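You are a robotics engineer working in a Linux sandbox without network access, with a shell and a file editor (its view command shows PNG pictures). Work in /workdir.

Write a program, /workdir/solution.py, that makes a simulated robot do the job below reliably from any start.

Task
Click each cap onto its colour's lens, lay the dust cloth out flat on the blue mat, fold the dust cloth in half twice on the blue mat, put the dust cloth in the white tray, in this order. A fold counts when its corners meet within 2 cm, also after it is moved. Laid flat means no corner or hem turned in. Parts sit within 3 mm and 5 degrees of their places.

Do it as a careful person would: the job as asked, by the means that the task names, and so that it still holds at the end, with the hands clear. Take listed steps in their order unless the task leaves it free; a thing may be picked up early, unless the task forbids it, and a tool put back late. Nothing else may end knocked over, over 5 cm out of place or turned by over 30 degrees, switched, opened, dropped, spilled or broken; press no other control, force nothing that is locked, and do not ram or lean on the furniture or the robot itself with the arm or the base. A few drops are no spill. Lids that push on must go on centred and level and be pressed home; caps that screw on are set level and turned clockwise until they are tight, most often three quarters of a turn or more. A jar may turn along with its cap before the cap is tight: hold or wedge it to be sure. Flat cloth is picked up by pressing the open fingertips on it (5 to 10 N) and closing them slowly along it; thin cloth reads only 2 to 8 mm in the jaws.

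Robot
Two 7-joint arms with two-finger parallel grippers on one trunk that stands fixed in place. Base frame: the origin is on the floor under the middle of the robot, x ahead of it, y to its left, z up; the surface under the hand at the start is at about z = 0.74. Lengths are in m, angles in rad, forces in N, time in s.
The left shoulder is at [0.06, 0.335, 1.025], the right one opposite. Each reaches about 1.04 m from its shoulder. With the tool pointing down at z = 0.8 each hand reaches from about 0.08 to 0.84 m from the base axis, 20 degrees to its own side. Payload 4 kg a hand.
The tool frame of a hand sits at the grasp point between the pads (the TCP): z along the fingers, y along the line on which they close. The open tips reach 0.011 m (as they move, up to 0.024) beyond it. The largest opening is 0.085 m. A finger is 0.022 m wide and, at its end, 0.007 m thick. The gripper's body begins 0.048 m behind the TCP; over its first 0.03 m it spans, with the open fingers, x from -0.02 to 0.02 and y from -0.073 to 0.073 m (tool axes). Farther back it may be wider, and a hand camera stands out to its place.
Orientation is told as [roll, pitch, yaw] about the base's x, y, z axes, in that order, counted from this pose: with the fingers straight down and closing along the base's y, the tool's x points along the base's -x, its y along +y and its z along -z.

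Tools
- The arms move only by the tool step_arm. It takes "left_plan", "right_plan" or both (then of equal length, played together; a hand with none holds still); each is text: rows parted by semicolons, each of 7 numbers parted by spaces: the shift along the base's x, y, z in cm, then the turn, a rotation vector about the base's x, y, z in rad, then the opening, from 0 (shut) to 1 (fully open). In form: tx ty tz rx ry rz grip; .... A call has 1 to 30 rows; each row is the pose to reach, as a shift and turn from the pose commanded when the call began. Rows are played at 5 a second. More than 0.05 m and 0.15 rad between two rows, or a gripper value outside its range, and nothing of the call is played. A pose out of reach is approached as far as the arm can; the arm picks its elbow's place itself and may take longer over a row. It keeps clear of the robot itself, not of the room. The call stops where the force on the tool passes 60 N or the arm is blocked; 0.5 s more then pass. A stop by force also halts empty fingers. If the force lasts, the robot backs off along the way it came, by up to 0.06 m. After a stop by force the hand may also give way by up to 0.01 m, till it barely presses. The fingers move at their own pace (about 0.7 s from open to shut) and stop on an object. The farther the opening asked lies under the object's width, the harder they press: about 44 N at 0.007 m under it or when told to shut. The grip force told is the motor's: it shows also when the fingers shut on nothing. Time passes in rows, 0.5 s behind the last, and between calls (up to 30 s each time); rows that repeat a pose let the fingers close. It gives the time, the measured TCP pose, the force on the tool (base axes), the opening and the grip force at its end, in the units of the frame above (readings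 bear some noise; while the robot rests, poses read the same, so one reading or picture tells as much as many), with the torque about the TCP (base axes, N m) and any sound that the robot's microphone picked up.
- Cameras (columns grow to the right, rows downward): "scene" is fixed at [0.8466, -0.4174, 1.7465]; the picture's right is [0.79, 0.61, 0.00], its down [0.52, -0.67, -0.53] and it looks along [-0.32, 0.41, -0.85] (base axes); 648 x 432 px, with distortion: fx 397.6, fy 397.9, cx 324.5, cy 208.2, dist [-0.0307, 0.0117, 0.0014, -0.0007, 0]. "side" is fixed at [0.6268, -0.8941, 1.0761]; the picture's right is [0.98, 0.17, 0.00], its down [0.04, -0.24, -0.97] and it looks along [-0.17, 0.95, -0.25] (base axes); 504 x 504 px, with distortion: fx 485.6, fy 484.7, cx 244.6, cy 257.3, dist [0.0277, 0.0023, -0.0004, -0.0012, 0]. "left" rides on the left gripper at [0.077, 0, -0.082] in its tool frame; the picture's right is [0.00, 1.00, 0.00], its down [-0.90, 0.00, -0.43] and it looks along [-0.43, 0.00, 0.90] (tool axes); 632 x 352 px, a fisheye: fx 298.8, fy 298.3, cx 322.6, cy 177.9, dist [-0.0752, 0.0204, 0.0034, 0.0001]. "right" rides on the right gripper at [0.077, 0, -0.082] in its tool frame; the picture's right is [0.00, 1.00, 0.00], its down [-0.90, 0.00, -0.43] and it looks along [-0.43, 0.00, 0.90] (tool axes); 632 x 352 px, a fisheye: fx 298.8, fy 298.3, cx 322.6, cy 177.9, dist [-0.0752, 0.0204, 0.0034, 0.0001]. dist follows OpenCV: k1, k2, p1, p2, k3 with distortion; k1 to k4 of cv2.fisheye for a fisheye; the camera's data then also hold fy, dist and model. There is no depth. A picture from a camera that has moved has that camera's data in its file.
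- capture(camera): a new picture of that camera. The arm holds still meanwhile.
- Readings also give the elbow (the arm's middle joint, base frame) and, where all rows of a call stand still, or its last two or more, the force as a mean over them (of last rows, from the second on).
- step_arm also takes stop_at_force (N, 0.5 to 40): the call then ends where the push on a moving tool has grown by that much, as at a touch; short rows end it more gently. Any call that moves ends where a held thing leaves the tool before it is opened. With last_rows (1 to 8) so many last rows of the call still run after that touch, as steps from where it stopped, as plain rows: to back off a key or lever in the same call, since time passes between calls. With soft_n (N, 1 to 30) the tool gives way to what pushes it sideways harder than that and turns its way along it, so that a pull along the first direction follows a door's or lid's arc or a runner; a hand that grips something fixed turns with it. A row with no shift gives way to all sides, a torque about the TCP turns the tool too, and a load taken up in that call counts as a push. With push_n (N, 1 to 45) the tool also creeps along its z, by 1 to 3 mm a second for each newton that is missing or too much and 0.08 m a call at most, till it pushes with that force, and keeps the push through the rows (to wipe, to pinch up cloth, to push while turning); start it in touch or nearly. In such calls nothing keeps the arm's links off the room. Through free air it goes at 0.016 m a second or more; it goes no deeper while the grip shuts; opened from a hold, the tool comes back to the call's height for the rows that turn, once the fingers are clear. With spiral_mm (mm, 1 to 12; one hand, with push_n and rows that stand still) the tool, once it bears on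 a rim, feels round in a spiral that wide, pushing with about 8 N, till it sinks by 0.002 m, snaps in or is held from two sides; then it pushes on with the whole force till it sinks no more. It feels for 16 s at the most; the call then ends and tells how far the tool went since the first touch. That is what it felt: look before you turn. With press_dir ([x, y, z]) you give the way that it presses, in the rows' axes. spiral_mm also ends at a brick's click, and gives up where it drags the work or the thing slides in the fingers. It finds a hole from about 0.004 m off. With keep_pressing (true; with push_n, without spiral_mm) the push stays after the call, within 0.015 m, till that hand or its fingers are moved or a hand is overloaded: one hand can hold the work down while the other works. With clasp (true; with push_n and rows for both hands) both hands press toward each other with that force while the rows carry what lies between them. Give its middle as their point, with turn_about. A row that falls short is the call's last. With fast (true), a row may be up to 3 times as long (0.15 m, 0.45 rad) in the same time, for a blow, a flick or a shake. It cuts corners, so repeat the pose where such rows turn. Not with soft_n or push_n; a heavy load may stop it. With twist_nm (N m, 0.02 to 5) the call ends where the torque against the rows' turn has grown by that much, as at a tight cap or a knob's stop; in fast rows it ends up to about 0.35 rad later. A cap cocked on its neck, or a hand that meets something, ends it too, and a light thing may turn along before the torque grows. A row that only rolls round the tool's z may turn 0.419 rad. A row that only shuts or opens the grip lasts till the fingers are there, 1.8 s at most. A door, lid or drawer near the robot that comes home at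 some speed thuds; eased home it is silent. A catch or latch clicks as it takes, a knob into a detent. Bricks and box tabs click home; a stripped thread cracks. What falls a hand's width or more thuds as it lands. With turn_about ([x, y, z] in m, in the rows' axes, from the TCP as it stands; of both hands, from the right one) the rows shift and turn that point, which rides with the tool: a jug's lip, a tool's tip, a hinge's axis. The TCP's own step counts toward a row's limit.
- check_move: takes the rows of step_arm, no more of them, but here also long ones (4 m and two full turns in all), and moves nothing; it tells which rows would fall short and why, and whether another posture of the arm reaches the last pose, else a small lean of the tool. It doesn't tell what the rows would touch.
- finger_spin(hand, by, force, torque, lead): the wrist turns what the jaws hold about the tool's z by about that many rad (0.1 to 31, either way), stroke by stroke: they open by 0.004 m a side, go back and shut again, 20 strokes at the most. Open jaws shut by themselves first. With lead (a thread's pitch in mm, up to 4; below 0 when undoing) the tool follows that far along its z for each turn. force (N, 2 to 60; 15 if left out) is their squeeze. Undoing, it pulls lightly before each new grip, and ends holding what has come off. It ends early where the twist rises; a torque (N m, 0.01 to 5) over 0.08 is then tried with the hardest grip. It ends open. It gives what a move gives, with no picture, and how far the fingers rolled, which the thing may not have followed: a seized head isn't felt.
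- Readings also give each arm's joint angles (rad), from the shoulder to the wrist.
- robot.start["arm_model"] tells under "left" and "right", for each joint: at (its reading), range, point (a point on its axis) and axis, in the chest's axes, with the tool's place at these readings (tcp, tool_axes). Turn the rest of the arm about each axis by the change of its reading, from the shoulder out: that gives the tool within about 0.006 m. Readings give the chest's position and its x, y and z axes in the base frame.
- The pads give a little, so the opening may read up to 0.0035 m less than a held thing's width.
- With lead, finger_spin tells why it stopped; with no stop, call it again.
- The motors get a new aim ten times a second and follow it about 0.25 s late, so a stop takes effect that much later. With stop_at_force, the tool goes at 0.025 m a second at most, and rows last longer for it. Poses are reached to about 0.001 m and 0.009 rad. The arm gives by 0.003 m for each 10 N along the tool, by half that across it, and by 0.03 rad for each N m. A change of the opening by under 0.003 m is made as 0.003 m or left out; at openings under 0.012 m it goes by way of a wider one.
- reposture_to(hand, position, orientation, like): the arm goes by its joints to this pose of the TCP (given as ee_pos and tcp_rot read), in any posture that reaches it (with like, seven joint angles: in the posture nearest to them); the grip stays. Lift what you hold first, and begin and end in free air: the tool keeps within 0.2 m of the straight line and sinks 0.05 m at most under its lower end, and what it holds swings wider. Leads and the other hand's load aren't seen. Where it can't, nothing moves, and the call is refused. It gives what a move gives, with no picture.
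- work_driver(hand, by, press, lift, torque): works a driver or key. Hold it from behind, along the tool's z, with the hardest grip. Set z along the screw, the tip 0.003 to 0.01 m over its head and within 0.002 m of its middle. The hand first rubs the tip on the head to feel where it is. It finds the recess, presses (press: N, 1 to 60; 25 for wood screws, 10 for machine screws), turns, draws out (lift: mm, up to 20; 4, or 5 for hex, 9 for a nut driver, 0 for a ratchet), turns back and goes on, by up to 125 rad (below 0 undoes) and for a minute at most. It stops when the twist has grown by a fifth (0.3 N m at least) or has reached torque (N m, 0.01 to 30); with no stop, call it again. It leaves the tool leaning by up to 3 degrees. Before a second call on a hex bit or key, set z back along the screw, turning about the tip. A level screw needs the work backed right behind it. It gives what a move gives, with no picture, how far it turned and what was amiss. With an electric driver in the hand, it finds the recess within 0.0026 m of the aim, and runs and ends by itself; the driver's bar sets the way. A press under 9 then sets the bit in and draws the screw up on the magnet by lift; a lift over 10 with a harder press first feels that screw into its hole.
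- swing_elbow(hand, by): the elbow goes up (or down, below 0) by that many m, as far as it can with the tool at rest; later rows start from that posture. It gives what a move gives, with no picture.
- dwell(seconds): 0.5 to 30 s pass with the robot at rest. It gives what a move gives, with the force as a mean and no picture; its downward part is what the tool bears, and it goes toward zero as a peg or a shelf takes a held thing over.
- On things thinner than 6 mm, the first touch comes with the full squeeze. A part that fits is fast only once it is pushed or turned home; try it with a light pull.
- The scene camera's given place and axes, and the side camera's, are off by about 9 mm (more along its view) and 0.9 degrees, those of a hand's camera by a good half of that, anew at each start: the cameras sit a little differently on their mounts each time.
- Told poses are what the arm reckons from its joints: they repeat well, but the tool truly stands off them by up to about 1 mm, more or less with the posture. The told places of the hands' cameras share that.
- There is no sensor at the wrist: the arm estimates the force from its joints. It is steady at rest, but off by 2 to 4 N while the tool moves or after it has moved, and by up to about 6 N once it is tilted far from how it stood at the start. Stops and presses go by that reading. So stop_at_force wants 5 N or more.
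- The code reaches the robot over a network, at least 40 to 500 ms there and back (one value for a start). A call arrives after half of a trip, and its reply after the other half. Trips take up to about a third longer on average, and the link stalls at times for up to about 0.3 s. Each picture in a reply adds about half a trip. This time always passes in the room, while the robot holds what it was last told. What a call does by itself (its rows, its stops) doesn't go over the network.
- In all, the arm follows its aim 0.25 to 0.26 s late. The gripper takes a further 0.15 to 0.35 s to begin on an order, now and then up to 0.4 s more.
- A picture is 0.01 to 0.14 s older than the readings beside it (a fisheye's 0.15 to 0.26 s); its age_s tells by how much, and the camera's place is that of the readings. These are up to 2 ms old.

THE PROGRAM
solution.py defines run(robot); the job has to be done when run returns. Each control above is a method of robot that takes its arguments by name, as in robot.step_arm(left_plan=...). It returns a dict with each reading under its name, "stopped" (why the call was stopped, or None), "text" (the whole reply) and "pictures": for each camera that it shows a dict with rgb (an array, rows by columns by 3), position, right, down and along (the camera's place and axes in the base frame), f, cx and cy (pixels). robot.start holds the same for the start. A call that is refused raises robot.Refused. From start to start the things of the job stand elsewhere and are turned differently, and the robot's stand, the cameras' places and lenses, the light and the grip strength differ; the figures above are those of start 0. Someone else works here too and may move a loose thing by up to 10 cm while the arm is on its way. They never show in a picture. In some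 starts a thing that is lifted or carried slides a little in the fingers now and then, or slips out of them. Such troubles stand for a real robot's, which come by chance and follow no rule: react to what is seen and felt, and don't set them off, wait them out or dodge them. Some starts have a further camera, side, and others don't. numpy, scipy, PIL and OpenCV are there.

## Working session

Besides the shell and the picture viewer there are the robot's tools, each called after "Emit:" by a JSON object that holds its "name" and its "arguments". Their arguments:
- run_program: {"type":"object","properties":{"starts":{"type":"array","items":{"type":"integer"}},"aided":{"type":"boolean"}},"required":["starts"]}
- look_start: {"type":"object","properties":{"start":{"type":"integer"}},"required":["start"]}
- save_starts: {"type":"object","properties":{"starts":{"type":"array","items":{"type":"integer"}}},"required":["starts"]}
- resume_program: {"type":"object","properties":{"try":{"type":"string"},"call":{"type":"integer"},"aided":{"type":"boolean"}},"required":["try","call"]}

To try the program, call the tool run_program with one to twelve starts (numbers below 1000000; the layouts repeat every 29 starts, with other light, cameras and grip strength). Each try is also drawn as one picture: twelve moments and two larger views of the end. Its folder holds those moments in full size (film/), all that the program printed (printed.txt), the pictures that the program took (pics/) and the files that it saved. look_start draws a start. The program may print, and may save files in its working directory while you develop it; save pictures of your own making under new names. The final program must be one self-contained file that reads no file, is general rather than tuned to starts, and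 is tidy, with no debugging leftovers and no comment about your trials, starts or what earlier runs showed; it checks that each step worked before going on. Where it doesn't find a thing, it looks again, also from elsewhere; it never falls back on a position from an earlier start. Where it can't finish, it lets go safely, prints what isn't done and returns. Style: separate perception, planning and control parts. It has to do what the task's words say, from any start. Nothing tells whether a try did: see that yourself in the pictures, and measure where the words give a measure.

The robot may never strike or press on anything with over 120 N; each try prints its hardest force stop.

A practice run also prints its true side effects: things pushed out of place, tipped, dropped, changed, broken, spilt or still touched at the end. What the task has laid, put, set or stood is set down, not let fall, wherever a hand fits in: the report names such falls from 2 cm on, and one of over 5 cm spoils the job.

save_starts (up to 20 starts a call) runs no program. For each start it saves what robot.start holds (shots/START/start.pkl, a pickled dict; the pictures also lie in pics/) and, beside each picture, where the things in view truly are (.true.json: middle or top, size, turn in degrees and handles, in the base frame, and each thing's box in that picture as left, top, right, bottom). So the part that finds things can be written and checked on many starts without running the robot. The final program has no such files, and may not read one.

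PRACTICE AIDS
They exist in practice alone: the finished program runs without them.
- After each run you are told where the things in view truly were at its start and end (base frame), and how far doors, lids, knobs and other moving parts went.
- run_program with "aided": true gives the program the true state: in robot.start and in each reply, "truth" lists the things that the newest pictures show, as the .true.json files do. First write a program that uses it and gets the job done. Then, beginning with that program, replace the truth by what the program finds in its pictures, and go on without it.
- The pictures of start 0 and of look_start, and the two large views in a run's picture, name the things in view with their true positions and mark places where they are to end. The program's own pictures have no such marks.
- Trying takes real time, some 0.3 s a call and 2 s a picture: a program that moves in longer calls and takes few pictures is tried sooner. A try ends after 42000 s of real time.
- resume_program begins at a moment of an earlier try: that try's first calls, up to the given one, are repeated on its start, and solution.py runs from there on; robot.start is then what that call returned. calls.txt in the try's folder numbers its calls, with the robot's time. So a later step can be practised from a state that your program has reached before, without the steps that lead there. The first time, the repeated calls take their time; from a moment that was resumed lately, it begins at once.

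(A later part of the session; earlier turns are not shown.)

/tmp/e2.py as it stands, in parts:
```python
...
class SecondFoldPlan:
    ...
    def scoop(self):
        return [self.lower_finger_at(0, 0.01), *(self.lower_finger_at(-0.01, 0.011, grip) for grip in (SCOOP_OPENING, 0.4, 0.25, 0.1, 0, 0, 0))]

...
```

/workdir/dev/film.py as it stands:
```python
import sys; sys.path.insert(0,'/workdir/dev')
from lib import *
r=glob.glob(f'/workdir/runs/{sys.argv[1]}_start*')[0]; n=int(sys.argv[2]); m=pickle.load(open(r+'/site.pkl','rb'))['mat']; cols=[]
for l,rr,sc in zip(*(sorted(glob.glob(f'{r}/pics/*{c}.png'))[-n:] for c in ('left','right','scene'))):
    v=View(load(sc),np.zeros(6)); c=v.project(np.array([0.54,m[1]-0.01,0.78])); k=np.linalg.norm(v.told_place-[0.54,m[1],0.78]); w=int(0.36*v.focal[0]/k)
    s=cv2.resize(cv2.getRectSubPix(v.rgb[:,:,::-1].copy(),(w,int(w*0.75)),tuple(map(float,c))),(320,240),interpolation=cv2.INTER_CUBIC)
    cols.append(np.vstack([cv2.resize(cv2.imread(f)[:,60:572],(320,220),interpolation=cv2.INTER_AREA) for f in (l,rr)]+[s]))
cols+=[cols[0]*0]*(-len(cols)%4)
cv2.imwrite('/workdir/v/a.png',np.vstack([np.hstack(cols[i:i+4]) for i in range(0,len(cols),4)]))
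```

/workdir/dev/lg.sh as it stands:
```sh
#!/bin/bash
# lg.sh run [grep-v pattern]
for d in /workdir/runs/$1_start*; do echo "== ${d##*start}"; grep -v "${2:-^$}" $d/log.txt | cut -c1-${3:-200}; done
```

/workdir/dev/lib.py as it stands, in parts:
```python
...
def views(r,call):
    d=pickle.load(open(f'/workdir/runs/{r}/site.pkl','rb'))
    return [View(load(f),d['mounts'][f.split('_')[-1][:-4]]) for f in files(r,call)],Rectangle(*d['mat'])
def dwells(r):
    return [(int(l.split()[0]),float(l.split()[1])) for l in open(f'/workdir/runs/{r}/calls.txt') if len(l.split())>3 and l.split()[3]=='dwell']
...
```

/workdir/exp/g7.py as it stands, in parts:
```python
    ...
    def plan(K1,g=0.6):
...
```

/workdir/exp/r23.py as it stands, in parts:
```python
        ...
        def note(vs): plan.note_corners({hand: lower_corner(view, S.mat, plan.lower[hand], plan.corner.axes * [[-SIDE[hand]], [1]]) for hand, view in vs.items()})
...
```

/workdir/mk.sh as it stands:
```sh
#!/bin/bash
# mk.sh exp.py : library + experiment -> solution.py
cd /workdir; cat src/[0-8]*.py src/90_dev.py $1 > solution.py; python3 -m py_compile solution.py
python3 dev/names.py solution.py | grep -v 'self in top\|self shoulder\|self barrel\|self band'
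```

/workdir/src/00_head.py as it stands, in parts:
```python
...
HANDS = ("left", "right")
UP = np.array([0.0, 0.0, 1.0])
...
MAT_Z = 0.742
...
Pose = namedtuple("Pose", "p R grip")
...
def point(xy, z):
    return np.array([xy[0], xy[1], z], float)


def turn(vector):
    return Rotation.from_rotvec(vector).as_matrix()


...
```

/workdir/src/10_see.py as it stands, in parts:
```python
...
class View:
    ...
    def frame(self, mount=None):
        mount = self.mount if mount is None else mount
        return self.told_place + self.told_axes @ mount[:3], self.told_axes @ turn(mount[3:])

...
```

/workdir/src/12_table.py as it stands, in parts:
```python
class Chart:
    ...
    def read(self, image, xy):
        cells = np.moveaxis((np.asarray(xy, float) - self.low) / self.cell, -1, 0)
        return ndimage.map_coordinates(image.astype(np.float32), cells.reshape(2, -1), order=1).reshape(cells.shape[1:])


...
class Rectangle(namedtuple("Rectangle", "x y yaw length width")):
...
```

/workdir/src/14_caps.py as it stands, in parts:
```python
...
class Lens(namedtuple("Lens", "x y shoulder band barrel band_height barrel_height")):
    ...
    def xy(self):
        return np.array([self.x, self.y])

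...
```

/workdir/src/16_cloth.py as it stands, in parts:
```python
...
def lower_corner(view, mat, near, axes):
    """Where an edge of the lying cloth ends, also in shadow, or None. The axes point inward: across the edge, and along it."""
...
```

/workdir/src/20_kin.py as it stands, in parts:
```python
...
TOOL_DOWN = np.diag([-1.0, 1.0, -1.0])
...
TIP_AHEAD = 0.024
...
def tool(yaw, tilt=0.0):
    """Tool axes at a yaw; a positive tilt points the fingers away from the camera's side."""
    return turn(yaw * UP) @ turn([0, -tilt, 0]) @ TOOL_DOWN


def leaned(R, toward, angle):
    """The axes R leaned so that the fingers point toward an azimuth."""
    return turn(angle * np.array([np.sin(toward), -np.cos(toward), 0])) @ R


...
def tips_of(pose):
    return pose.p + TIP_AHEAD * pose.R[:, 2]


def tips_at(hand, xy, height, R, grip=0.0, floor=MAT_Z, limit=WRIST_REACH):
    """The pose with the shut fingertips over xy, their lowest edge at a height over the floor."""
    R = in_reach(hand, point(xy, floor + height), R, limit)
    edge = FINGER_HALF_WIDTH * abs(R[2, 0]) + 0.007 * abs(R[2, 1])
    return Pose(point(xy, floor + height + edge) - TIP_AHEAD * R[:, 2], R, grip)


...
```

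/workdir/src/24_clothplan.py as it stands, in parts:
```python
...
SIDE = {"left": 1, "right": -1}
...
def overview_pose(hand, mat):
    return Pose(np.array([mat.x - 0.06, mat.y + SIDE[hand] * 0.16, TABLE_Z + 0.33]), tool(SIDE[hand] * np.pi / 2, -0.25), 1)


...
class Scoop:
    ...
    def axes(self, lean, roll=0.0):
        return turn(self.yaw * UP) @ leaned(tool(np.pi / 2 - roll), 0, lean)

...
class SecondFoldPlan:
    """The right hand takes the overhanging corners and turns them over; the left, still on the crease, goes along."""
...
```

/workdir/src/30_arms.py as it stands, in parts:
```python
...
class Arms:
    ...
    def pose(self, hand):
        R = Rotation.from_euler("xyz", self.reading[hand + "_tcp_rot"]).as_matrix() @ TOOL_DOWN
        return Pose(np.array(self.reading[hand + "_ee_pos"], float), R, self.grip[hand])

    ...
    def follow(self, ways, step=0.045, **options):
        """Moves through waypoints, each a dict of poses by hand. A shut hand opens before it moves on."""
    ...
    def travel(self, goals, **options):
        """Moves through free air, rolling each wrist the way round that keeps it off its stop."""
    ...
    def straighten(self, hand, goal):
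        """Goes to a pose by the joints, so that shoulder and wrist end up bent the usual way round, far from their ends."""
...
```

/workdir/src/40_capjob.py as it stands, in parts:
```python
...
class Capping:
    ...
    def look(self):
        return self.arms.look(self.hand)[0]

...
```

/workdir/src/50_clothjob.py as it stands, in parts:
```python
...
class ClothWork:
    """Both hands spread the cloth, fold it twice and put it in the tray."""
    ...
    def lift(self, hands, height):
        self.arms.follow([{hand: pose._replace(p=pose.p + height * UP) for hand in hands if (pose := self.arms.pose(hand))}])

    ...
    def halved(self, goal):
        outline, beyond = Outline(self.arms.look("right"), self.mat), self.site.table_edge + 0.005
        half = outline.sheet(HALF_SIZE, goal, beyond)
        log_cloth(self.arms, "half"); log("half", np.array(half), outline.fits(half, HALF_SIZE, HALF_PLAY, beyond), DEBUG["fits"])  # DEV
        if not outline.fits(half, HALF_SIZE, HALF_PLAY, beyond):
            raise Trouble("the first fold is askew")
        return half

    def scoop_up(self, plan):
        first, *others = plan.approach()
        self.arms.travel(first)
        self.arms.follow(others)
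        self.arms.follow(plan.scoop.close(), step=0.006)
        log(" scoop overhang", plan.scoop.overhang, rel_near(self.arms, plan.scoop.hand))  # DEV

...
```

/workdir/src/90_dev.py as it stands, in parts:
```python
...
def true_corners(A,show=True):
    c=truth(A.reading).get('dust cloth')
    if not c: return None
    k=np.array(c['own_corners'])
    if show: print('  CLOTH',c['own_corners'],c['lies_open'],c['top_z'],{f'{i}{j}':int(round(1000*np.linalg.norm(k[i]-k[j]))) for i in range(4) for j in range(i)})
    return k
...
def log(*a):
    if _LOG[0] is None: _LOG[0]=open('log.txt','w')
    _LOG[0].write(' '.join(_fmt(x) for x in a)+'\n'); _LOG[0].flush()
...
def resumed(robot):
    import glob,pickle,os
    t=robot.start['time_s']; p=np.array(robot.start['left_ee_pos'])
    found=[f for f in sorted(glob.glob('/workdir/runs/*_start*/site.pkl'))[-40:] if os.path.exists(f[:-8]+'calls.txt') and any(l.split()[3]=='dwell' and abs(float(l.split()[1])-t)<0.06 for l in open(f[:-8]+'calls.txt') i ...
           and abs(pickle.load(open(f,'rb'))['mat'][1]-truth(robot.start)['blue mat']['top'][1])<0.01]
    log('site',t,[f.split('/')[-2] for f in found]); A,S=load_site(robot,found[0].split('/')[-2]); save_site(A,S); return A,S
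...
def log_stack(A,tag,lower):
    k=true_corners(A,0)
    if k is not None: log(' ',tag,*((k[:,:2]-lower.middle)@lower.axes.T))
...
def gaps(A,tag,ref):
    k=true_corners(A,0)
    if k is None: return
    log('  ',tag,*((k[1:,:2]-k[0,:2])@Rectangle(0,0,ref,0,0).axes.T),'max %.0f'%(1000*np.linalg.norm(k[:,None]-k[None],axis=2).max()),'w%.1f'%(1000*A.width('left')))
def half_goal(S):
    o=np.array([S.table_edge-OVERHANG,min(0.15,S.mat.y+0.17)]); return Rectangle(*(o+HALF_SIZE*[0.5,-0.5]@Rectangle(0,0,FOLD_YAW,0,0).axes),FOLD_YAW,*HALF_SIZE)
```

View /workdir/v/a.png

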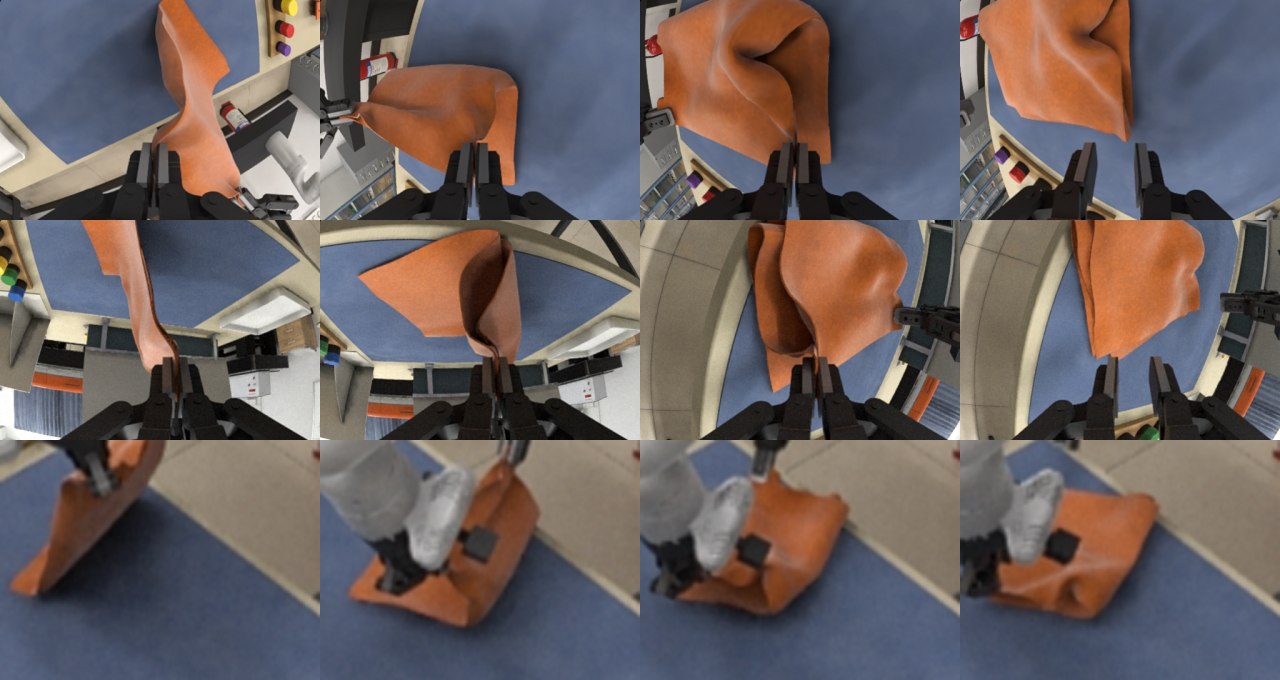

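```bash
cd /workdir; cat > exp/s8.py <<'EOF'
def run(robot):
    A,S=resumed(robot); W=ClothWork(A,S)
    try:
        half=W.halved(half_goal(S)); plan=SecondFoldPlan(half,S.table_edge); W.scoop_up(plan)
        held={h:tips_of(A.pose(h))[:2] for h in HANDS}; way=held['left']-held['right']; yaw0=half.yaw-0.05
        rel_=way@Rectangle(0,0,yaw0,0,0).axes.T; log('rel',rel_)
        spots={'right':np.array([0.019,-0.0125]),'left':np.array([0.019-0.003,-0.0125])+rel_}
        start=Rectangle(*(held['right']-spots['right']@Rectangle(0,0,yaw0,0,0).axes),yaw0,0,0)
        def at(F,back,h,roll,lean,grip=0):
            R=turn((F.yaw-yaw0)*UP)@plan.scoop.axes(lean,roll); xy={k:F.middle+(spots[k]-[0,back])@F.axes for k in HANDS}
            return {'right':Pose(point(xy['right'],MAT_Z+0.003+h)-TIP_AHEAD*R[:,2],R,grip),
                    'left':tips_at('left',xy['left'],h-0.008*np.sin(roll),leaned(leaned(tool(F.yaw+np.pi/2),F.yaw,-0.45),F.yaw+np.pi/2,0.45*roll),grip)}
        F=Rectangle(0.475,np.clip(S.mat.y+0.03,-0.08,0.08)-0.1,np.pi/2,0,0); mix=lambda s:Rectangle(*np.average([start,F],0,[1-s,s]))
        def st(tag,G=F,cams=('left','right','scene')): A.look(*cams); log_stack(A,tag,G); log('   ',*(str(A.reading[h+'_joint angles']) for h in HANDS))
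        A.follow([at(start,0.005,0.04,0.3,1.35),at(mix(0.15),0.03,0.12,0.9,1.25),at(mix(0.4),0.02,0.22,1.4,1.1),at(mix(0.8),-0.03,0.31,1.57,1.1),at(F,-0.1,0.31,1.57,1.1)],step=0.03)
        A.follow([at(F,-0.1,0.25,1.57,1.1)],step=0.03); st('hang')
        A.follow([at(F,0.0,0.245,1.6,1.1),at(F,0.09,0.21,1.7,1.1)],step=0.02); st('drag')
        A.follow([at(F,0.15,0.15,1.7,1.1),at(F,0.16,0.115,1.7,1.1),at(F,0.155,0.10,1.5,1.1)],step=0.02); st('turn')
        k=true_corners(A,0); G=Rectangle(*k[[0,3],:2].mean(0),F.yaw,0,0)
        A.follow([at(G,0.102,0.073,0.9,1.0)],step=0.02); st('back1',G)
        A.follow([at(G,0.048,0.047,0.4,0.9)],step=0.02); st('back2',G)
        k=true_corners(A,0); G=Rectangle(*k[[0,3],:2].mean(0),F.yaw,0,0)
        A.follow([at(G,0.008,0.028,0.1,0.8),at(G,0,0.014,0,0.75)],step=0.015); st('landed',G)
        P=at(G,0,0.014,0,0.75); r=P['right']
        A.follow([{'right':Pose(r.p+point(-0.015*G.axes[0],0.05),r.R,0.25)}],step=0.03); st('r up',G)
        A.follow([{"left":tips_at("left",tips_of(P['left'])[:2]+0.025*G.axes[0],0.05,P['left'].R,0.3)}],step=0.015); st('l up',G); gaps(A,'END',G.yaw)
    except Exception as t:
        import traceback; log('CRASH',traceback.format_exc()[-300:])
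EOF
./mk.sh exp/s8.py
```

```text
(no output)
```

Emit:
{"name": "resume_program", "arguments": {"try": "150_start3", "call": 197, "aided": true}}

```text
start 3: the program ran to its end; ended at 321 s after 7 calls; force stops 0; side effects: lc cloth is still touched; picture: runs/151_start3/film.png
truly, at the start (base frame, m): purple lens cap middle [0.68, -0.404, 0.746], turned -147.0 degrees; red lens cap middle [0.59, -0.352, 0.746], turned 109.0 degrees; yellow lens cap middle [0.658, -0.336, 0.746], turned -20.0 degrees; green lens cap middle [0.749, -0.363, 0.746], turned -108.0 degrees; blue lens cap middle [0.487, -0.395, 0.746], turned -19.0 degrees; dust cloth middle [0.631, 0.083, 0.751], its own corners [[0.51, -0.122, 0.743], [0.657, -0.049, 0.743], [0.758, 0.28, 0.761], [0.627, 0.211, 0.743]], 38% lying open; blue mat top [0.675, 0.04, 0.742], turned -90.0 degrees; white tray top [0.673, 0.436, 0.744], turned -91.0 degrees; chamber cover middle [0.58, -0.52, 0.757], turned -90.0 degrees; scrap tray middle [0.72, -0.52, 0.751], turned -90.0 degrees
truly, at the end (base frame, m): purple lens cap middle [0.503, -0.27, 0.776], turned -118.0 degrees; red lens cap middle [0.555, -0.27, 0.782], turned 125.0 degrees; yellow lens cap middle [0.611, -0.27, 0.79], turned 26.0 degrees; green lens cap middle [0.67, -0.27, 0.778], turned -92.0 degrees; blue lens cap middle [0.733, -0.27, 0.786], turned 50.0 degrees; dust cloth middle [0.545, 0.073, 0.832], its own corners [[0.517, -0.053, 0.744], [0.45, 0.066, 0.96], [0.451, 0.065, 0.96], [0.516, -0.054, 0.746]], 29% lying open; blue mat top [0.675, 0.04, 0.742], turned -90.0 degrees; white tray top [0.673, 0.436, 0.744], turned -91.0 degrees; white tray middle [0.673, 0.436, 0.755], turned -91.0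 degrees
```

```bash
cd /workdir; dev/lg.sh 151 "site\|half" 180; python3 dev/film.py 151 8
```

```text
== 3
 scoop overhang 0.0332 (r c1 w2.4 [-11.4 0.9 -18.8])
rel [162 -1.3]
  STEP t=321.0  (left hand out of reach, approached as far as the arm can: row 11 (row 11: joint 6 at its end (1 is at the shoulder); short by 0.005 m and 0.017 rad)) r [0.4468, 0.
CRASH ^^^^^^^^^^^^^^^^^^^^^^^^^^^^^^^^^^^^^^^^^^^^^^^^^^^^^^^^^^^^^^^^^^
  File "solution.py", line 1293, in follow
    self.play(rows, **options)
    ~~~~~~~~~^^^^^^^^^^^^^^^^^
  File "solution.py", line 1276, in play
    raise Trouble("an arm could not go on")
<run_path>.Trouble: an arm could not go on
Traceback (most recent call last):
  File "/workdir/dev/film.py", line 8, in <module>
    cols+=[cols[0]*0]*(-len(cols)%4)
           ~~~~^^^
IndexError: list index out of range
```

View /workdir/v/a.png

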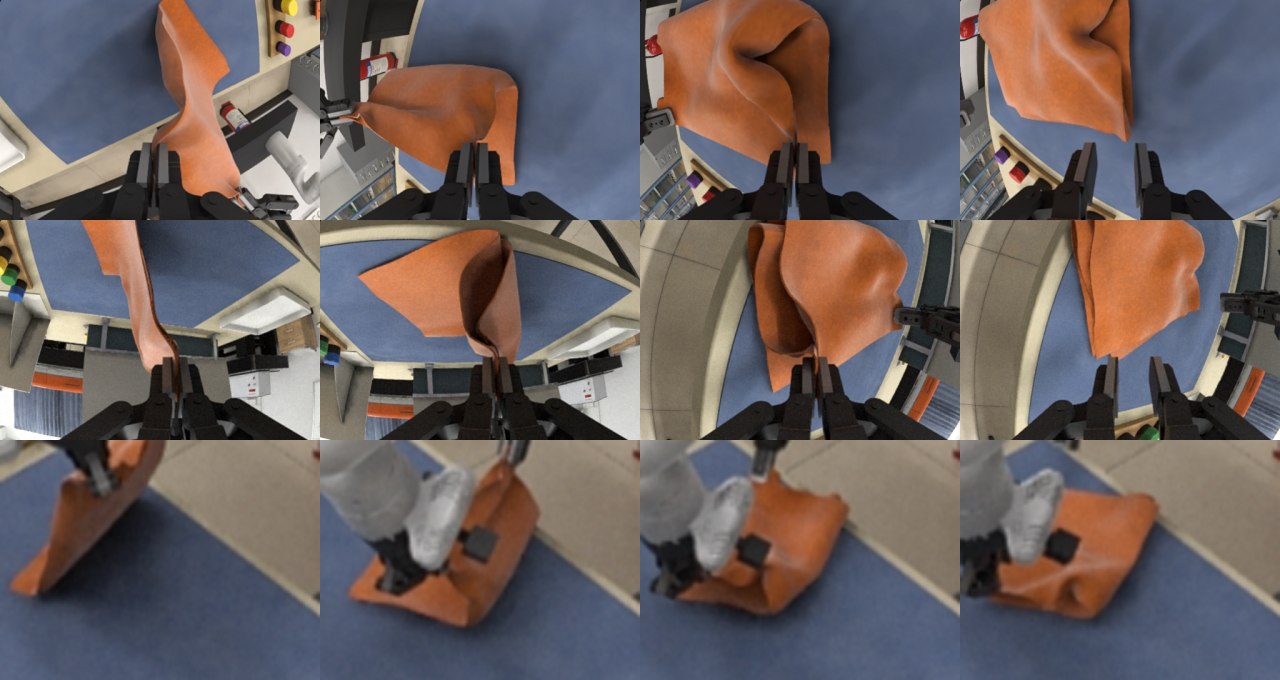

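```bash
cd /workdir; python3 - <<'EOF'
s=open('exp/s8.py').read()
s=s.replace("def at(F,back,h,roll,lean,grip=0):","def at(F,back,h,roll,lean,ll=None,lr=None,grip=0):\n            ll=lean if ll is None else ll; lr=roll if lr is None else lr")
s=s.replace("h-0.008*np.sin(roll),leaned(leaned(tool(F.yaw+np.pi/2),F.yaw,-0.45),F.yaw+np.pi/2,0.45*roll),grip)","h-0.008*np.sin(roll),leaned(tool(F.yaw+np.pi/2+lr),F.yaw,-ll),grip)")
s=s.replace("at(start,0.005,0.04,0.3,1.35),at(mix(0.15),0.03,0.12,0.9,1.25),at(mix(0.4),0.02,0.22,1.4,1.1)","at(start,0.005,0.04,0.3,1.35,0.55,0.1),at(mix(0.2),0.03,0.12,0.9,1.25,0.8,0.5),at(mix(0.5),0.02,0.22,1.4,1.1,1.1,1.2)")
s=s.replace("""A.follow([{"left":tips_at("left",tips_of(P['left'])[:2]+0.025*G.axes[0],0.05,P['left'].R,0.3)}],step=0.015)""","""r=P['left']; A.follow([{'left':Pose(r.p+point(0.015*G.axes[0],0.05),r.R,0.25)}],step=0.03)""")
open('exp/s8.py','w').write(s)
EOF
./mk.sh exp/s8.py
```

```text
(no output)
```

Emit:
{"name": "resume_program", "arguments": {"try": "151_start3", "call": 197, "aided": true}}

```text
start 3: the program ran to its end; ended at 343 s after 33 calls; force stops 0; side effects: lc cloth is still touched; picture: runs/152_start3/film.png
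truly, at the start (base frame, m): purple lens cap middle [0.68, -0.404, 0.746], turned -147.0 degrees; red lens cap middle [0.59, -0.352, 0.746], turned 109.0 degrees; yellow lens cap middle [0.658, -0.336, 0.746], turned -20.0 degrees; green lens cap middle [0.749, -0.363, 0.746], turned -108.0 degrees; blue lens cap middle [0.487, -0.395, 0.746], turned -19.0 degrees; dust cloth middle [0.631, 0.083, 0.751], its own corners [[0.51, -0.122, 0.743], [0.657, -0.049, 0.743], [0.758, 0.28, 0.761], [0.627, 0.211, 0.743]], 38% lying open; blue mat top [0.675, 0.04, 0.742], turned -90.0 degrees; white tray top [0.673, 0.436, 0.744], turned -91.0 degrees; chamber cover middle [0.58, -0.52, 0.757], turned -90.0 degrees; scrap tray middle [0.72, -0.52, 0.751], turned -90.0 degrees
truly, at the end (base frame, m): purple lens cap middle [0.503, -0.27, 0.776], turned -118.0 degrees; red lens cap middle [0.555, -0.27, 0.782], turned 125.0 degrees; yellow lens cap middle [0.611, -0.27, 0.79], turned 26.0 degrees; green lens cap middle [0.67, -0.27, 0.778], turned -92.0 degrees; blue lens cap middle [0.733, -0.27, 0.786], turned 50.0 degrees; dust cloth middle [0.555, 0.064, 0.751], its own corners [[0.486, -0.029, 0.744], [0.496, -0.023, 0.786], [0.493, -0.022, 0.787], [0.486, -0.029, 0.743]], 27% lying open; blue mat top [0.675, 0.04, 0.742], turned -90.0 degrees; white tray top [0.673, 0.436, 0.744], turned -91.0 degrees; white tray middle [0.673, 0.436, 0.755], turned -91.0 degrees
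```

```bash
cd /workdir; dev/lg.sh 152 "site\|half" 180; python3 dev/film.py 152 8
```

```text
== 3
 scoop overhang 0.0332 (r c1 w2.4 [-11.8 0.4 -18.2])
rel [162 -0.9]
  hang [3.9 87] [8.9 88] [7.9 87] [1.9 78]
    [-0.295, 0.429, 0.058, 2.131, -1.044, 1.375, -0.553] [-0.757, 0.887, -1.319, 2.117, 2.623, -0.44, 1.794]
  drag [-0.1 -12.0] [8.9 -103] [8.9 -104] [0.9 -12.0]
    [-0.195, 0.798, 0.045, 1.525, -1.105, 1.433, -0.923] [-0.428, 1.009, -0.904, 1.492, 2.634, -0.831, 1.709]
  turn [0.9 -11.0] [8.9 -167] [7.9 -168] [0.9 -11.0]
    [-0.19, 1.086, 0.01, 1.278, -1.11, 1.368, -0.709] [-0.302, 1.243, -0.75, 1.232, 2.627, -0.902, 2.03]
  back1 [0.0 0.0] [8.0 -107] [9.0 -107] [0.0 0.0]
    [-0.206, 1.018, -0.035, 1.464, -1.049, 1.216, -0.035] [-0.34, 1.206, -0.806, 1.428, 2.733, -0.716, 2.585]
  back2 [0.0 0.0] [5.0 -51] [6.0 -49] [0.0 0.0]
    [-0.237, 0.937, -0.11, 1.695, -1.005, 1.0, 0.553] [-0.375, 1.18, -0.873, 1.639, 2.911, -0.506, 2.939]
  STEP t=342.9  (right hand out of reach, approached as far as the arm can: row 4 (row 4: joint 5, 7 at its end (1 is at the shoulder); short by 0.007 m and 0.052 rad) right joints
CRASH ~~~~~^^^^^^^^^^^^^^^^^^^^^^^^^^^^^^^^^^^^^^^^^^^^^^^^^^^^^^^^^^^^^
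  File "solution.py", line 1293, in follow
    self.play(rows, **options)
    ~~~~~~~~~^^^^^^^^^^^^^^^^^
  File "solution.py", line 1276, in play
    raise Trouble("an arm could not go on")
<run_path>.Trouble: an arm could not go on
```

View /workdir/v/a.png

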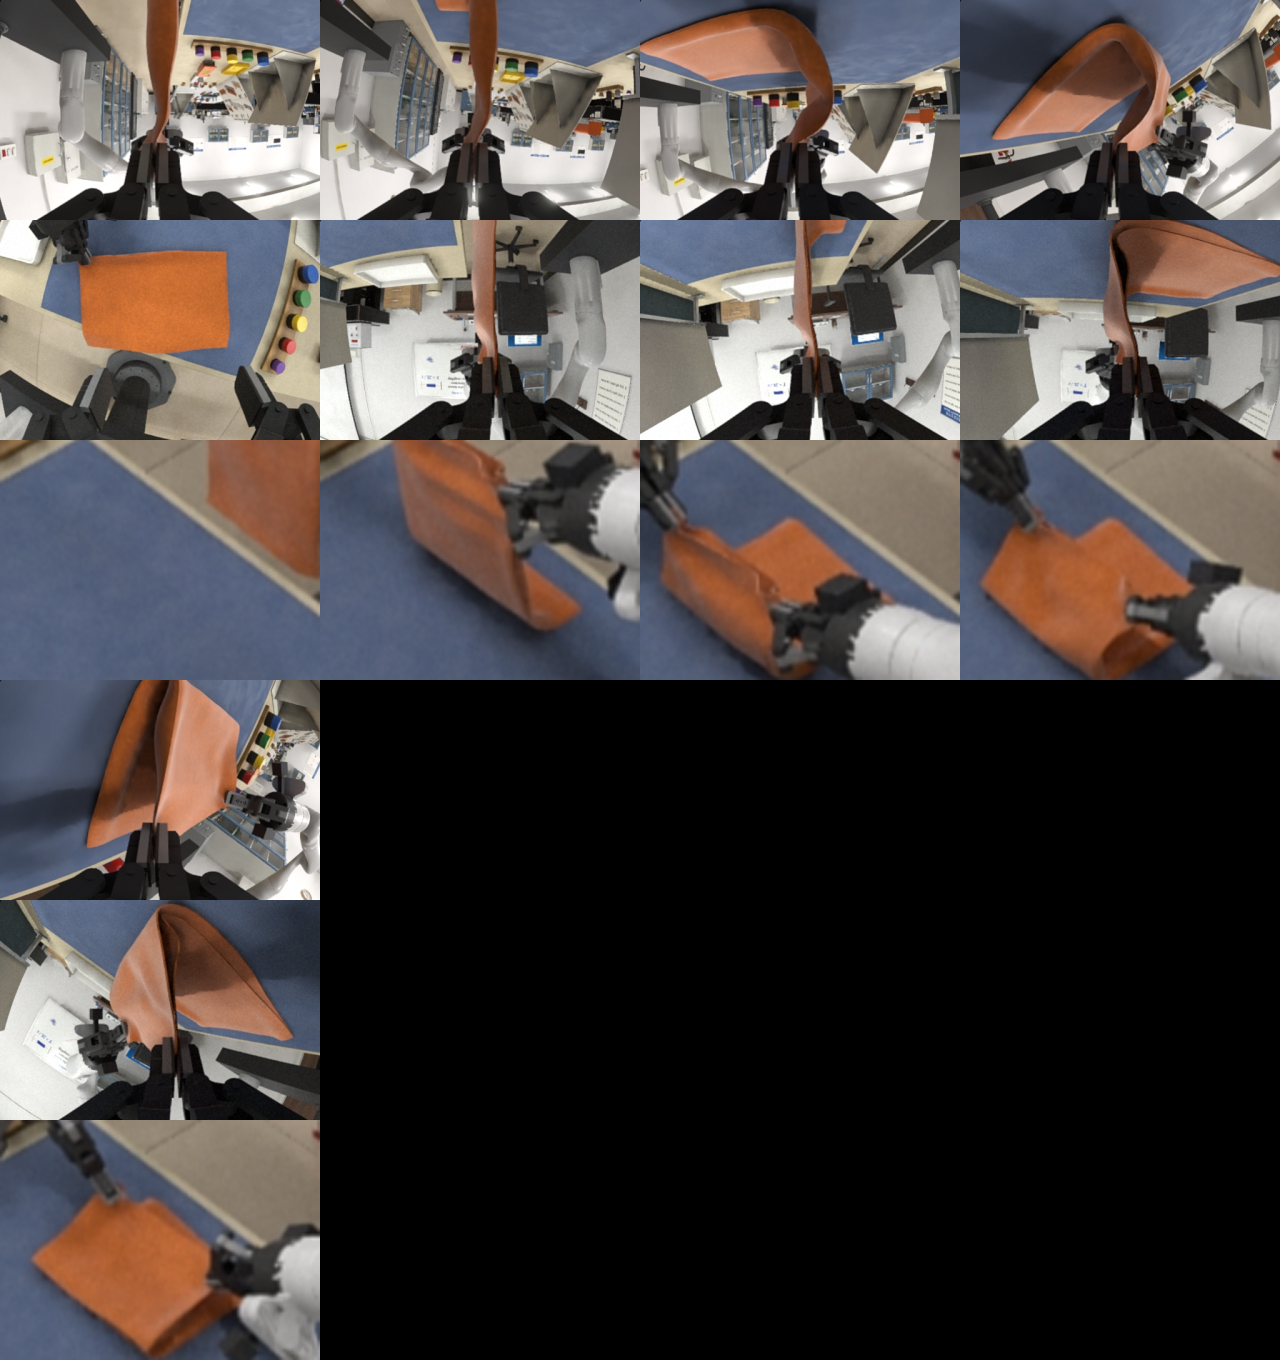

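```bash
cd /workdir; cat > exp/s9.py <<'EOF'
def run(robot):
    A,S=resumed(robot); W=ClothWork(A,S); half=half_goal(S); plan=SecondFoldPlan(half,S.table_edge); sc=plan.scoop
    J=lambda tag:log('  ',tag,str([round(x,2) for x in A.reading['right_joint angles']]))
    J('start'); home=A.pose('right')
    def at(xy,h,yaw,roll,lean,side): return {'right':tips_at('right',xy,h,leaned(tool(yaw+np.pi/2-roll+side),yaw,lean))}
    for side,first in ((0,0),(np.pi,0),(0,1),(np.pi,1)):
        try:
            log('side',side,first); A.straighten('right',overview_pose('right',S.mat))
            p=at(sc.spot-0.03*sc.along,0.1,half.yaw,0,0.8,side)['right']
            if first: A.travel({'right':at([0.45,sc.spot[1]-0.15],0.17,0,0,0.3,side)['right']}); J('pre')
            A.travel({'right':p}); J('above')
            A.follow([at(sc.spot-0.04*sc.along,0.03,half.yaw,0,1.35,side)]); J('scoop')
            A.follow([at(sc.spot,0.06,half.yaw,0.3,1.35,side),at(sc.spot+[0.02,-0.04],0.12,0.6,0.9,1.25,side),at(sc.spot+[0.03,-0.08],0.22,0.95,1.4,1.1,side)]); J('lift')
            A.follow([at([0.39,-0.03],0.31,1.57,1.57,1.1,side)]); J('hang')
            A.follow([at([0.55,-0.06],0.25,1.57,1.6,1.1,side),at([0.63,-0.06],0.12,1.57,1.6,1.1,side)]); J('turn')
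            A.follow([at([0.49,-0.06],0.05,1.57,0,0.75,side)]); J('land')
        except Trouble as t: log('T',t)
        W.lift(['right'],0.12)
EOF
./mk.sh exp/s9.py
```

```text
(no output)
```

Emit:
{"name": "resume_program", "arguments": {"try": "152_start3", "call": 197, "aided": true}}

```text
start 3: the program ran to its end; ended at 421 s after 35 calls; force stops 0; side effects: lc cloth is still touched; picture: runs/153_start3/film.png
truly, at the start (base frame, m): purple lens cap middle [0.68, -0.404, 0.746], turned -147.0 degrees; red lens cap middle [0.59, -0.352, 0.746], turned 109.0 degrees; yellow lens cap middle [0.658, -0.336, 0.746], turned -20.0 degrees; green lens cap middle [0.749, -0.363, 0.746], turned -108.0 degrees; blue lens cap middle [0.487, -0.395, 0.746], turned -19.0 degrees; dust cloth middle [0.631, 0.083, 0.751], its own corners [[0.51, -0.122, 0.743], [0.657, -0.049, 0.743], [0.758, 0.28, 0.761], [0.627, 0.211, 0.743]], 38% lying open; blue mat top [0.675, 0.04, 0.742], turned -90.0 degrees; white tray top [0.673, 0.436, 0.744], turned -91.0 degrees; chamber cover middle [0.58, -0.52, 0.757], turned -90.0 degrees; scrap tray middle [0.72, -0.52, 0.751], turned -90.0 degrees
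truly, at the end (base frame, m): purple lens cap middle [0.503, -0.27, 0.776], turned -118.0 degrees; red lens cap middle [0.555, -0.27, 0.782], turned 125.0 degrees; yellow lens cap middle [0.611, -0.27, 0.79], turned 26.0 degrees; green lens cap middle [0.67, -0.27, 0.778], turned -92.0 degrees; blue lens cap middle [0.733, -0.27, 0.786], turned 50.0 degrees; dust cloth middle [0.536, 0.039, 0.744], its own corners [[0.502, -0.133, 0.744], [0.4, 0.143, 0.728], [0.399, 0.145, 0.729], [0.501, -0.134, 0.746]], 51% lying open; blue mat top [0.675, 0.04, 0.742], turned -90.0 degrees; white tray top [0.673, 0.436, 0.744], turned -91.0 degrees; white tray middle [0.673, 0.436, 0.755], turned -91.0 degrees
```

```bash
cd /workdir; dev/lg.sh 153 "site\|half" 150
```

```text
== 3
   start [0.7, 0.44, 0.03, 1.47, 0.08, 0.99, -0.36]
side 0 0
straighten 303.0000 [-0.106, 0.813, -0.983, 0.848, 0.447, 1.587, 0.976]
   above [0.73, 0.85, -0.85, 2.0, 1.81, 1.18, 2.37]
   scoop [1.15, 1.33, -0.46, 2.06, 2.17, 1.83, 1.66]
   lift [-0.21, 0.72, -1.19, 2.38, 2.8, 0.73, 1.06]
   hang [-0.92, 0.84, -1.54, 2.06, 2.83, -0.53, 1.45]
   turn [-0.44, 1.18, -0.81, 1.36, 2.64, -0.88, 1.93]
  STEP t=321.7  (right hand out of reach, approached as far as the arm can: row 12 (row 12: joint 5, 7 at its end (1 is at the shoulder); short by 0.0
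   land [-0.47, 1.03, -0.9, 1.87, 3.07, -0.39, 3.06]
  STEP t=323.0  (right joints [-0.524, 0.785, -0.998, 1.801, 2.971, -0.637, 2.958]) r [0.4962, -0.0757, 0.9389] F[0.5, 0.8, 0.2] w0.0000
side 3.1416 0
straighten 333.7000 [-0.113, 0.817, -1.007, 0.853, 0.468, 1.587, 0.962]
   above [0.89, 0.74, -0.57, 2.01, 1.76, 0.98, -0.83]
   scoop [1.25, 1.29, -0.34, 2.06, 2.11, 1.72, -1.55]
   lift [-0.15, 0.63, -1.05, 2.38, 2.94, 0.69, -2.27]
   hang [-0.93, 0.88, -1.59, 2.07, 2.94, -0.51, -1.82]
   turn [-0.43, 1.18, -0.8, 1.35, 2.63, -0.88, -1.21]
   land [-0.37, 0.94, -0.72, 1.9, 2.66, -0.41, 0.36]
side 0 1
straighten 359.9000 [-0.112, 0.813, -0.998, 0.855, 0.461, 1.583, 0.965]
   pre [0.77, 0.43, -0.09, 1.74, 0.37, 0.81, -2.65]
   above [0.93, 0.72, -0.52, 2.01, 1.75, 0.93, 2.31]
   scoop [1.27, 1.28, -0.3, 2.06, 2.1, 1.69, 1.56]
   lift [-0.11, 0.58, -0.97, 2.38, 3.04, 0.68, 0.76]
   hang [-0.93, 0.87, -1.59, 2.07, 2.94, -0.51, 1.32]
   turn [-0.44, 1.18, -0.8, 1.36, 2.64, -0.88, 1.93]
  STEP t=389.0  (right hand out of reach, approached as far as the arm can: row 12 (row 12: joint 5, 7 at its end (1 is at the shoulder); short by 0.0
   land [-0.46, 1.02, -0.9, 1.87, 3.06, -0.39, 3.06]
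  STEP t=391.0  (right joints [-0.518, 0.784, -0.99, 1.798, 2.964, -0.641, 2.962]) r [0.496, -0.0757, 0.9378] F[-0.3, 1.1, 0.3] w0.0000
side 3.1416 1
straighten 402.4000 [-0.119, 0.82, -1.021, 0.857, 0.476, 1.585, 0.963]
   pre [0.31, 0.55, -0.79, 1.72, 0.78, 0.99, 0.15]
   above [0.99, 0.7, -0.42, 2.01, 1.73, 0.86, -0.84]
   scoop [1.33, 1.27, -0.23, 2.05, 2.07, 1.63, -1.62]
   lift [-0.13, 0.59, -0.98, 2.38, 3.05, 0.66, -2.39]
   hang [-0.93, 0.87, -1.59, 2.07, 2.94, -0.51, -1.81]
   turn [-0.43, 1.17, -0.79, 1.36, 2.63, -0.88, -1.21]
   land [-0.36, 0.93, -0.71, 1.89, 2.65, -0.42, 0.36]
```

```bash
cd /workdir; cat > exp/s9.py <<'EOF'
def run(robot):
    A,S=resumed(robot); W=ClothWork(A,S); half=half_goal(S); plan=SecondFoldPlan(half,S.table_edge); sc=plan.scoop
    J=lambda tag:log('  ',tag,'t%.0f'%A.reading['time_s'],str([round(x,2) for x in A.reading['right_joint angles']]))
    J('start'); home=A.pose('right'); log(str(robot.start['arm_model']['right']['range']))
    def at(xy,h,yaw,roll,lean,side=0): return {'right':tips_at('right',xy,h,leaned(tool(yaw+np.pi/2-roll+side),yaw,lean))}
    for mode,dy,fy in ((0,0,-0.01),(1,0,-0.01),(0,-0.09,-0.16),(1,-0.09,-0.16)):
        try:
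            log('mode',mode,dy); A.travel({'right':home._replace(p=home.p+[0,dy,0])}); spot=sc.spot+[0,dy]; J('home')
            p=at(spot-0.03*sc.along+[0,-0.05],0.2,half.yaw,0,1.0)['right']
            if mode==0:
                A.note(robot.reposture_to(hand='right',position=p.p.tolist(),orientation=Rotation.from_matrix(p.R@TOOL_DOWN).as_euler('xyz').tolist(),like=[0.8,0.7,-0.6,2.0,-1.2,-1.0,-0.9])); J('rep')
            else:
                A.travel(at([0.45,spot[1]-0.2],0.28,1.3,0.8,1.1)); J('pre'); A.follow([at(spot+[0.0,-0.08],0.2,0.95,0.8,1.3)]); J('pre2'); A.follow([{'right':p}]); J('above')
            A.follow([at(spot-0.04*sc.along,0.03,half.yaw,0,1.35)]); J('scoop')
            A.follow([at(spot,0.06,half.yaw,0.3,1.35),at(spot+[0.02,-0.04],0.12,0.6,0.9,1.25),at(spot+[0.03,-0.08],0.22,0.95,1.4,1.1)]); J('lift')
            A.follow([at([0.39,fy],0.31,1.57,1.57,1.1)]); J('hang')
            A.follow([at([0.55,fy],0.25,1.57,1.6,1.1),at([0.63,fy],0.12,1.57,1.6,1.1)]); J('turn')
            A.follow([at([0.49,fy],0.05,1.57,0,0.75)]); J('land')
        except (Trouble,robot.Refused) as t: log('T',str(t)[:200])
        W.lift(['right'],0.12)
EOF
./mk.sh exp/s9.py
```

```text
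(no output)
```

Emit:
{"name": "resume_program", "arguments": {"try": "153_start3", "call": 197, "aided": true}}

```text
start 3: the program ran to its end; ended at 378 s after 28 calls; force stops 0; side effects: lc cloth is still touched; picture: runs/154_start3/film.png
truly, at the start (base frame, m): purple lens cap middle [0.68, -0.404, 0.746], turned -147.0 degrees; red lens cap middle [0.59, -0.352, 0.746], turned 109.0 degrees; yellow lens cap middle [0.658, -0.336, 0.746], turned -20.0 degrees; green lens cap middle [0.749, -0.363, 0.746], turned -108.0 degrees; blue lens cap middle [0.487, -0.395, 0.746], turned -19.0 degrees; dust cloth middle [0.631, 0.083, 0.751], its own corners [[0.51, -0.122, 0.743], [0.657, -0.049, 0.743], [0.758, 0.28, 0.761], [0.627, 0.211, 0.743]], 38% lying open; blue mat top [0.675, 0.04, 0.742], turned -90.0 degrees; white tray top [0.673, 0.436, 0.744], turned -91.0 degrees; chamber cover middle [0.58, -0.52, 0.757], turned -90.0 degrees; scrap tray middle [0.72, -0.52, 0.751], turned -90.0 degrees
truly, at the end (base frame, m): purple lens cap middle [0.503, -0.27, 0.776], turned -118.0 degrees; red lens cap middle [0.555, -0.27, 0.782], turned 125.0 degrees; yellow lens cap middle [0.611, -0.27, 0.79], turned 26.0 degrees; green lens cap middle [0.67, -0.27, 0.778], turned -92.0 degrees; blue lens cap middle [0.733, -0.27, 0.786], turned 50.0 degrees; dust cloth middle [0.536, 0.039, 0.744], its own corners [[0.502, -0.133, 0.744], [0.4, 0.143, 0.728], [0.399, 0.145, 0.729], [0.501, -0.134, 0.746]], 51% lying open; blue mat top [0.675, 0.04, 0.742], turned -90.0 degrees; white tray top [0.673, 0.436, 0.744], turned -91.0 degrees; white tray middle [0.673, 0.436, 0.755], turned -91.0 degrees
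```

```bash
cd /workdir; dev/lg.sh 154 "site\|half" 150
```

```text
== 3
   start t298 [0.7, 0.44, 0.03, 1.47, 0.08, 0.99, -0.36]
[[-3.05433, 3.05433], [-2.19911, 2.19911], [-3.05433, 3.05433], [0.03491, 2.53073], [-3.05433, 3.05433], [-2.04204, 2.04204], [-3.05433, 3.05433]]
mode 0 0
   home t299 [0.7, 0.44, 0.03, 1.47, 0.08, 0.99, -0.36]
   rep t306 [1.0, 0.48, -0.45, 2.21, -1.35, -1.01, -0.94]
   scoop t308 [1.31, 1.28, -0.26, 2.06, -1.06, -1.66, -1.61]
   lift t311 [-0.04, 0.52, -0.84, 2.38, 0.03, -0.65, -2.55]
   hang t313 [-0.83, 1.03, -1.73, 2.06, 0.33, 0.47, -2.35]
   turn t316 [-0.5, 1.52, -1.45, 1.35, 0.5, 0.79, -1.96]
   land t319 [-0.5, 1.42, -1.41, 1.85, 1.19, 0.66, -1.17]
mode 1 0
   home t322 [0.0, 0.86, -1.42, 1.45, 1.07, 1.41, -1.05]
   pre t326 [-0.95, 1.08, -1.72, 2.16, 0.82, 0.34, -2.09]
   pre2 t329 [-0.12, 0.72, -0.86, 2.48, 0.24, -0.86, -1.9]
   above t331 [1.01, 0.48, -0.44, 2.21, -1.36, -1.0, -0.94]
   scoop t333 [1.32, 1.27, -0.25, 2.05, -1.06, -1.64, -1.6]
   lift t336 [-0.02, 0.51, -0.8, 2.39, 0.05, -0.67, -2.59]
   hang t338 [-0.83, 1.06, -1.76, 2.06, 0.42, 0.48, -2.44]
   turn t340 [-0.5, 1.55, -1.49, 1.35, 0.56, 0.8, -1.98]
   land t344 [-0.5, 1.44, -1.44, 1.86, 1.24, 0.69, -1.21]
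mode 0 -0.0900
   home t347 [-0.27, 0.86, -1.57, 1.62, 1.08, 1.4, -1.01]
   rep t357 [0.74, 0.41, -0.67, 2.47, -1.23, -1.07, -1.08]
   scoop t359 [1.33, 1.35, -0.18, 2.31, -1.06, -1.77, -1.92]
  STEP t=361.5  (right hand out of reach, approached as far as the arm can: row 8 (row 8: joint 4 at its end (1 is at the shoulder); short by 0.017 m 
T an arm could not go on
mode 1 -0.0900
   home t370 [-0.27, 0.78, -1.46, 1.61, -2.16, -1.31, 2.19]
   pre t373 [-1.19, 1.19, -1.79, 2.12, -2.59, -0.55, 1.45]
   pre2 t375 [-0.7, 0.93, -1.1, 2.46, -2.39, 0.49, 1.2]
  STEP t=375.7  (right hand out of reach, approached as far as the arm can: row 2 (row 2: joint 4 at its end (1 is at the shoulder); short by 0.009 m 
T an arm could not go on
```

```bash
cd /workdir/dev; cat > t3.py <<'EOF'
from lib import *
r='152_start3'; ds=dwells(r)[-3:]; F=Rectangle(0.475,-0.03,np.pi/2,0,0)
for d,t in ds:
    vs,mat=views(r,d)
    print(d,[ (lambda c:None if c is None else np.round(1000*c,1))(lower_corner(v,mat,F.middle+[0.199*(h=='left'),-0.01]@F.axes,F.axes*[[-SIDE[h]],[-1]])) for h,v in zip(HANDS,vs)],[np.round(v.frame()[0],3) for v in vs[:2]])
EOF
python3 t3.py; grep -n "class Rectangle" -A32 ../src/12_table.py
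```

```text
216 [array([490.6, 167.9]), array([485.8, -30.9])] [array([0.654, 0.27 , 0.821]), array([ 0.661, -0.139,  0.824])]
221 [array([489. , 167.5]), array([486.3, -31. ])] [array([0.654, 0.262, 0.824]), array([ 0.66 , -0.127,  0.827])]
226 [array([488. , 167.2]), array([486.5, -30. ])] [array([0.62 , 0.242, 0.836]), array([ 0.626, -0.106,  0.837])]
44:class Rectangle(namedtuple("Rectangle", "x y yaw length width")):
45-    @property
46-    def middle(self):
47-        return np.array([self.x, self.y])
48-
49-    @property
50-    def axes(self):
51-        return np.array([heading(self.yaw), heading(self.yaw + np.pi / 2)])
52-
53-    @property
54-    def corners(self):
55-        signs = np.array([[-1, -1], [1, -1], [1, 1], [-1, 1]])
56-        return self.middle + (signs * [self.length / 2, self.width / 2]) @ self.axes
57-
58-    def outside(self, xy):
59-        """How far points lie outside it; below 0 inside."""
60-        return (np.abs((xy - self.middle) @ self.axes.T) - [self.length / 2, self.width / 2]).max(-1)
61-
62-    @classmethod
63-    def around(cls, xy):
64-        """The smallest one round some points, with its length along the side nearest to x."""
65-        middle, size, degrees = cv2.minAreaRect(np.float32(xy) * 1000)
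66-        quarters = round(degrees / 90)
67-        length, width = size[::-1] if quarters % 2 else size
68-        return cls(middle[0] / 1000, middle[1] / 1000, np.radians(degrees - 90 * quarters), length / 1000, width / 1000)
69-
70-
71-def rough_mat(views):
72-    """The largest area of the mat's colour that the views show on the table."""
73-    chart = Chart((0.3, -0.9), (1.1, 0.9), 0.005)
74-    seen = np.max([chart.draw(view, grown(view.paint("mat"), -1), MAT_Z) for view in views], 0) > 0.5
75-    found = patches(grown(grown(seen, -3), 3), 2000)
76-    if not found:
```

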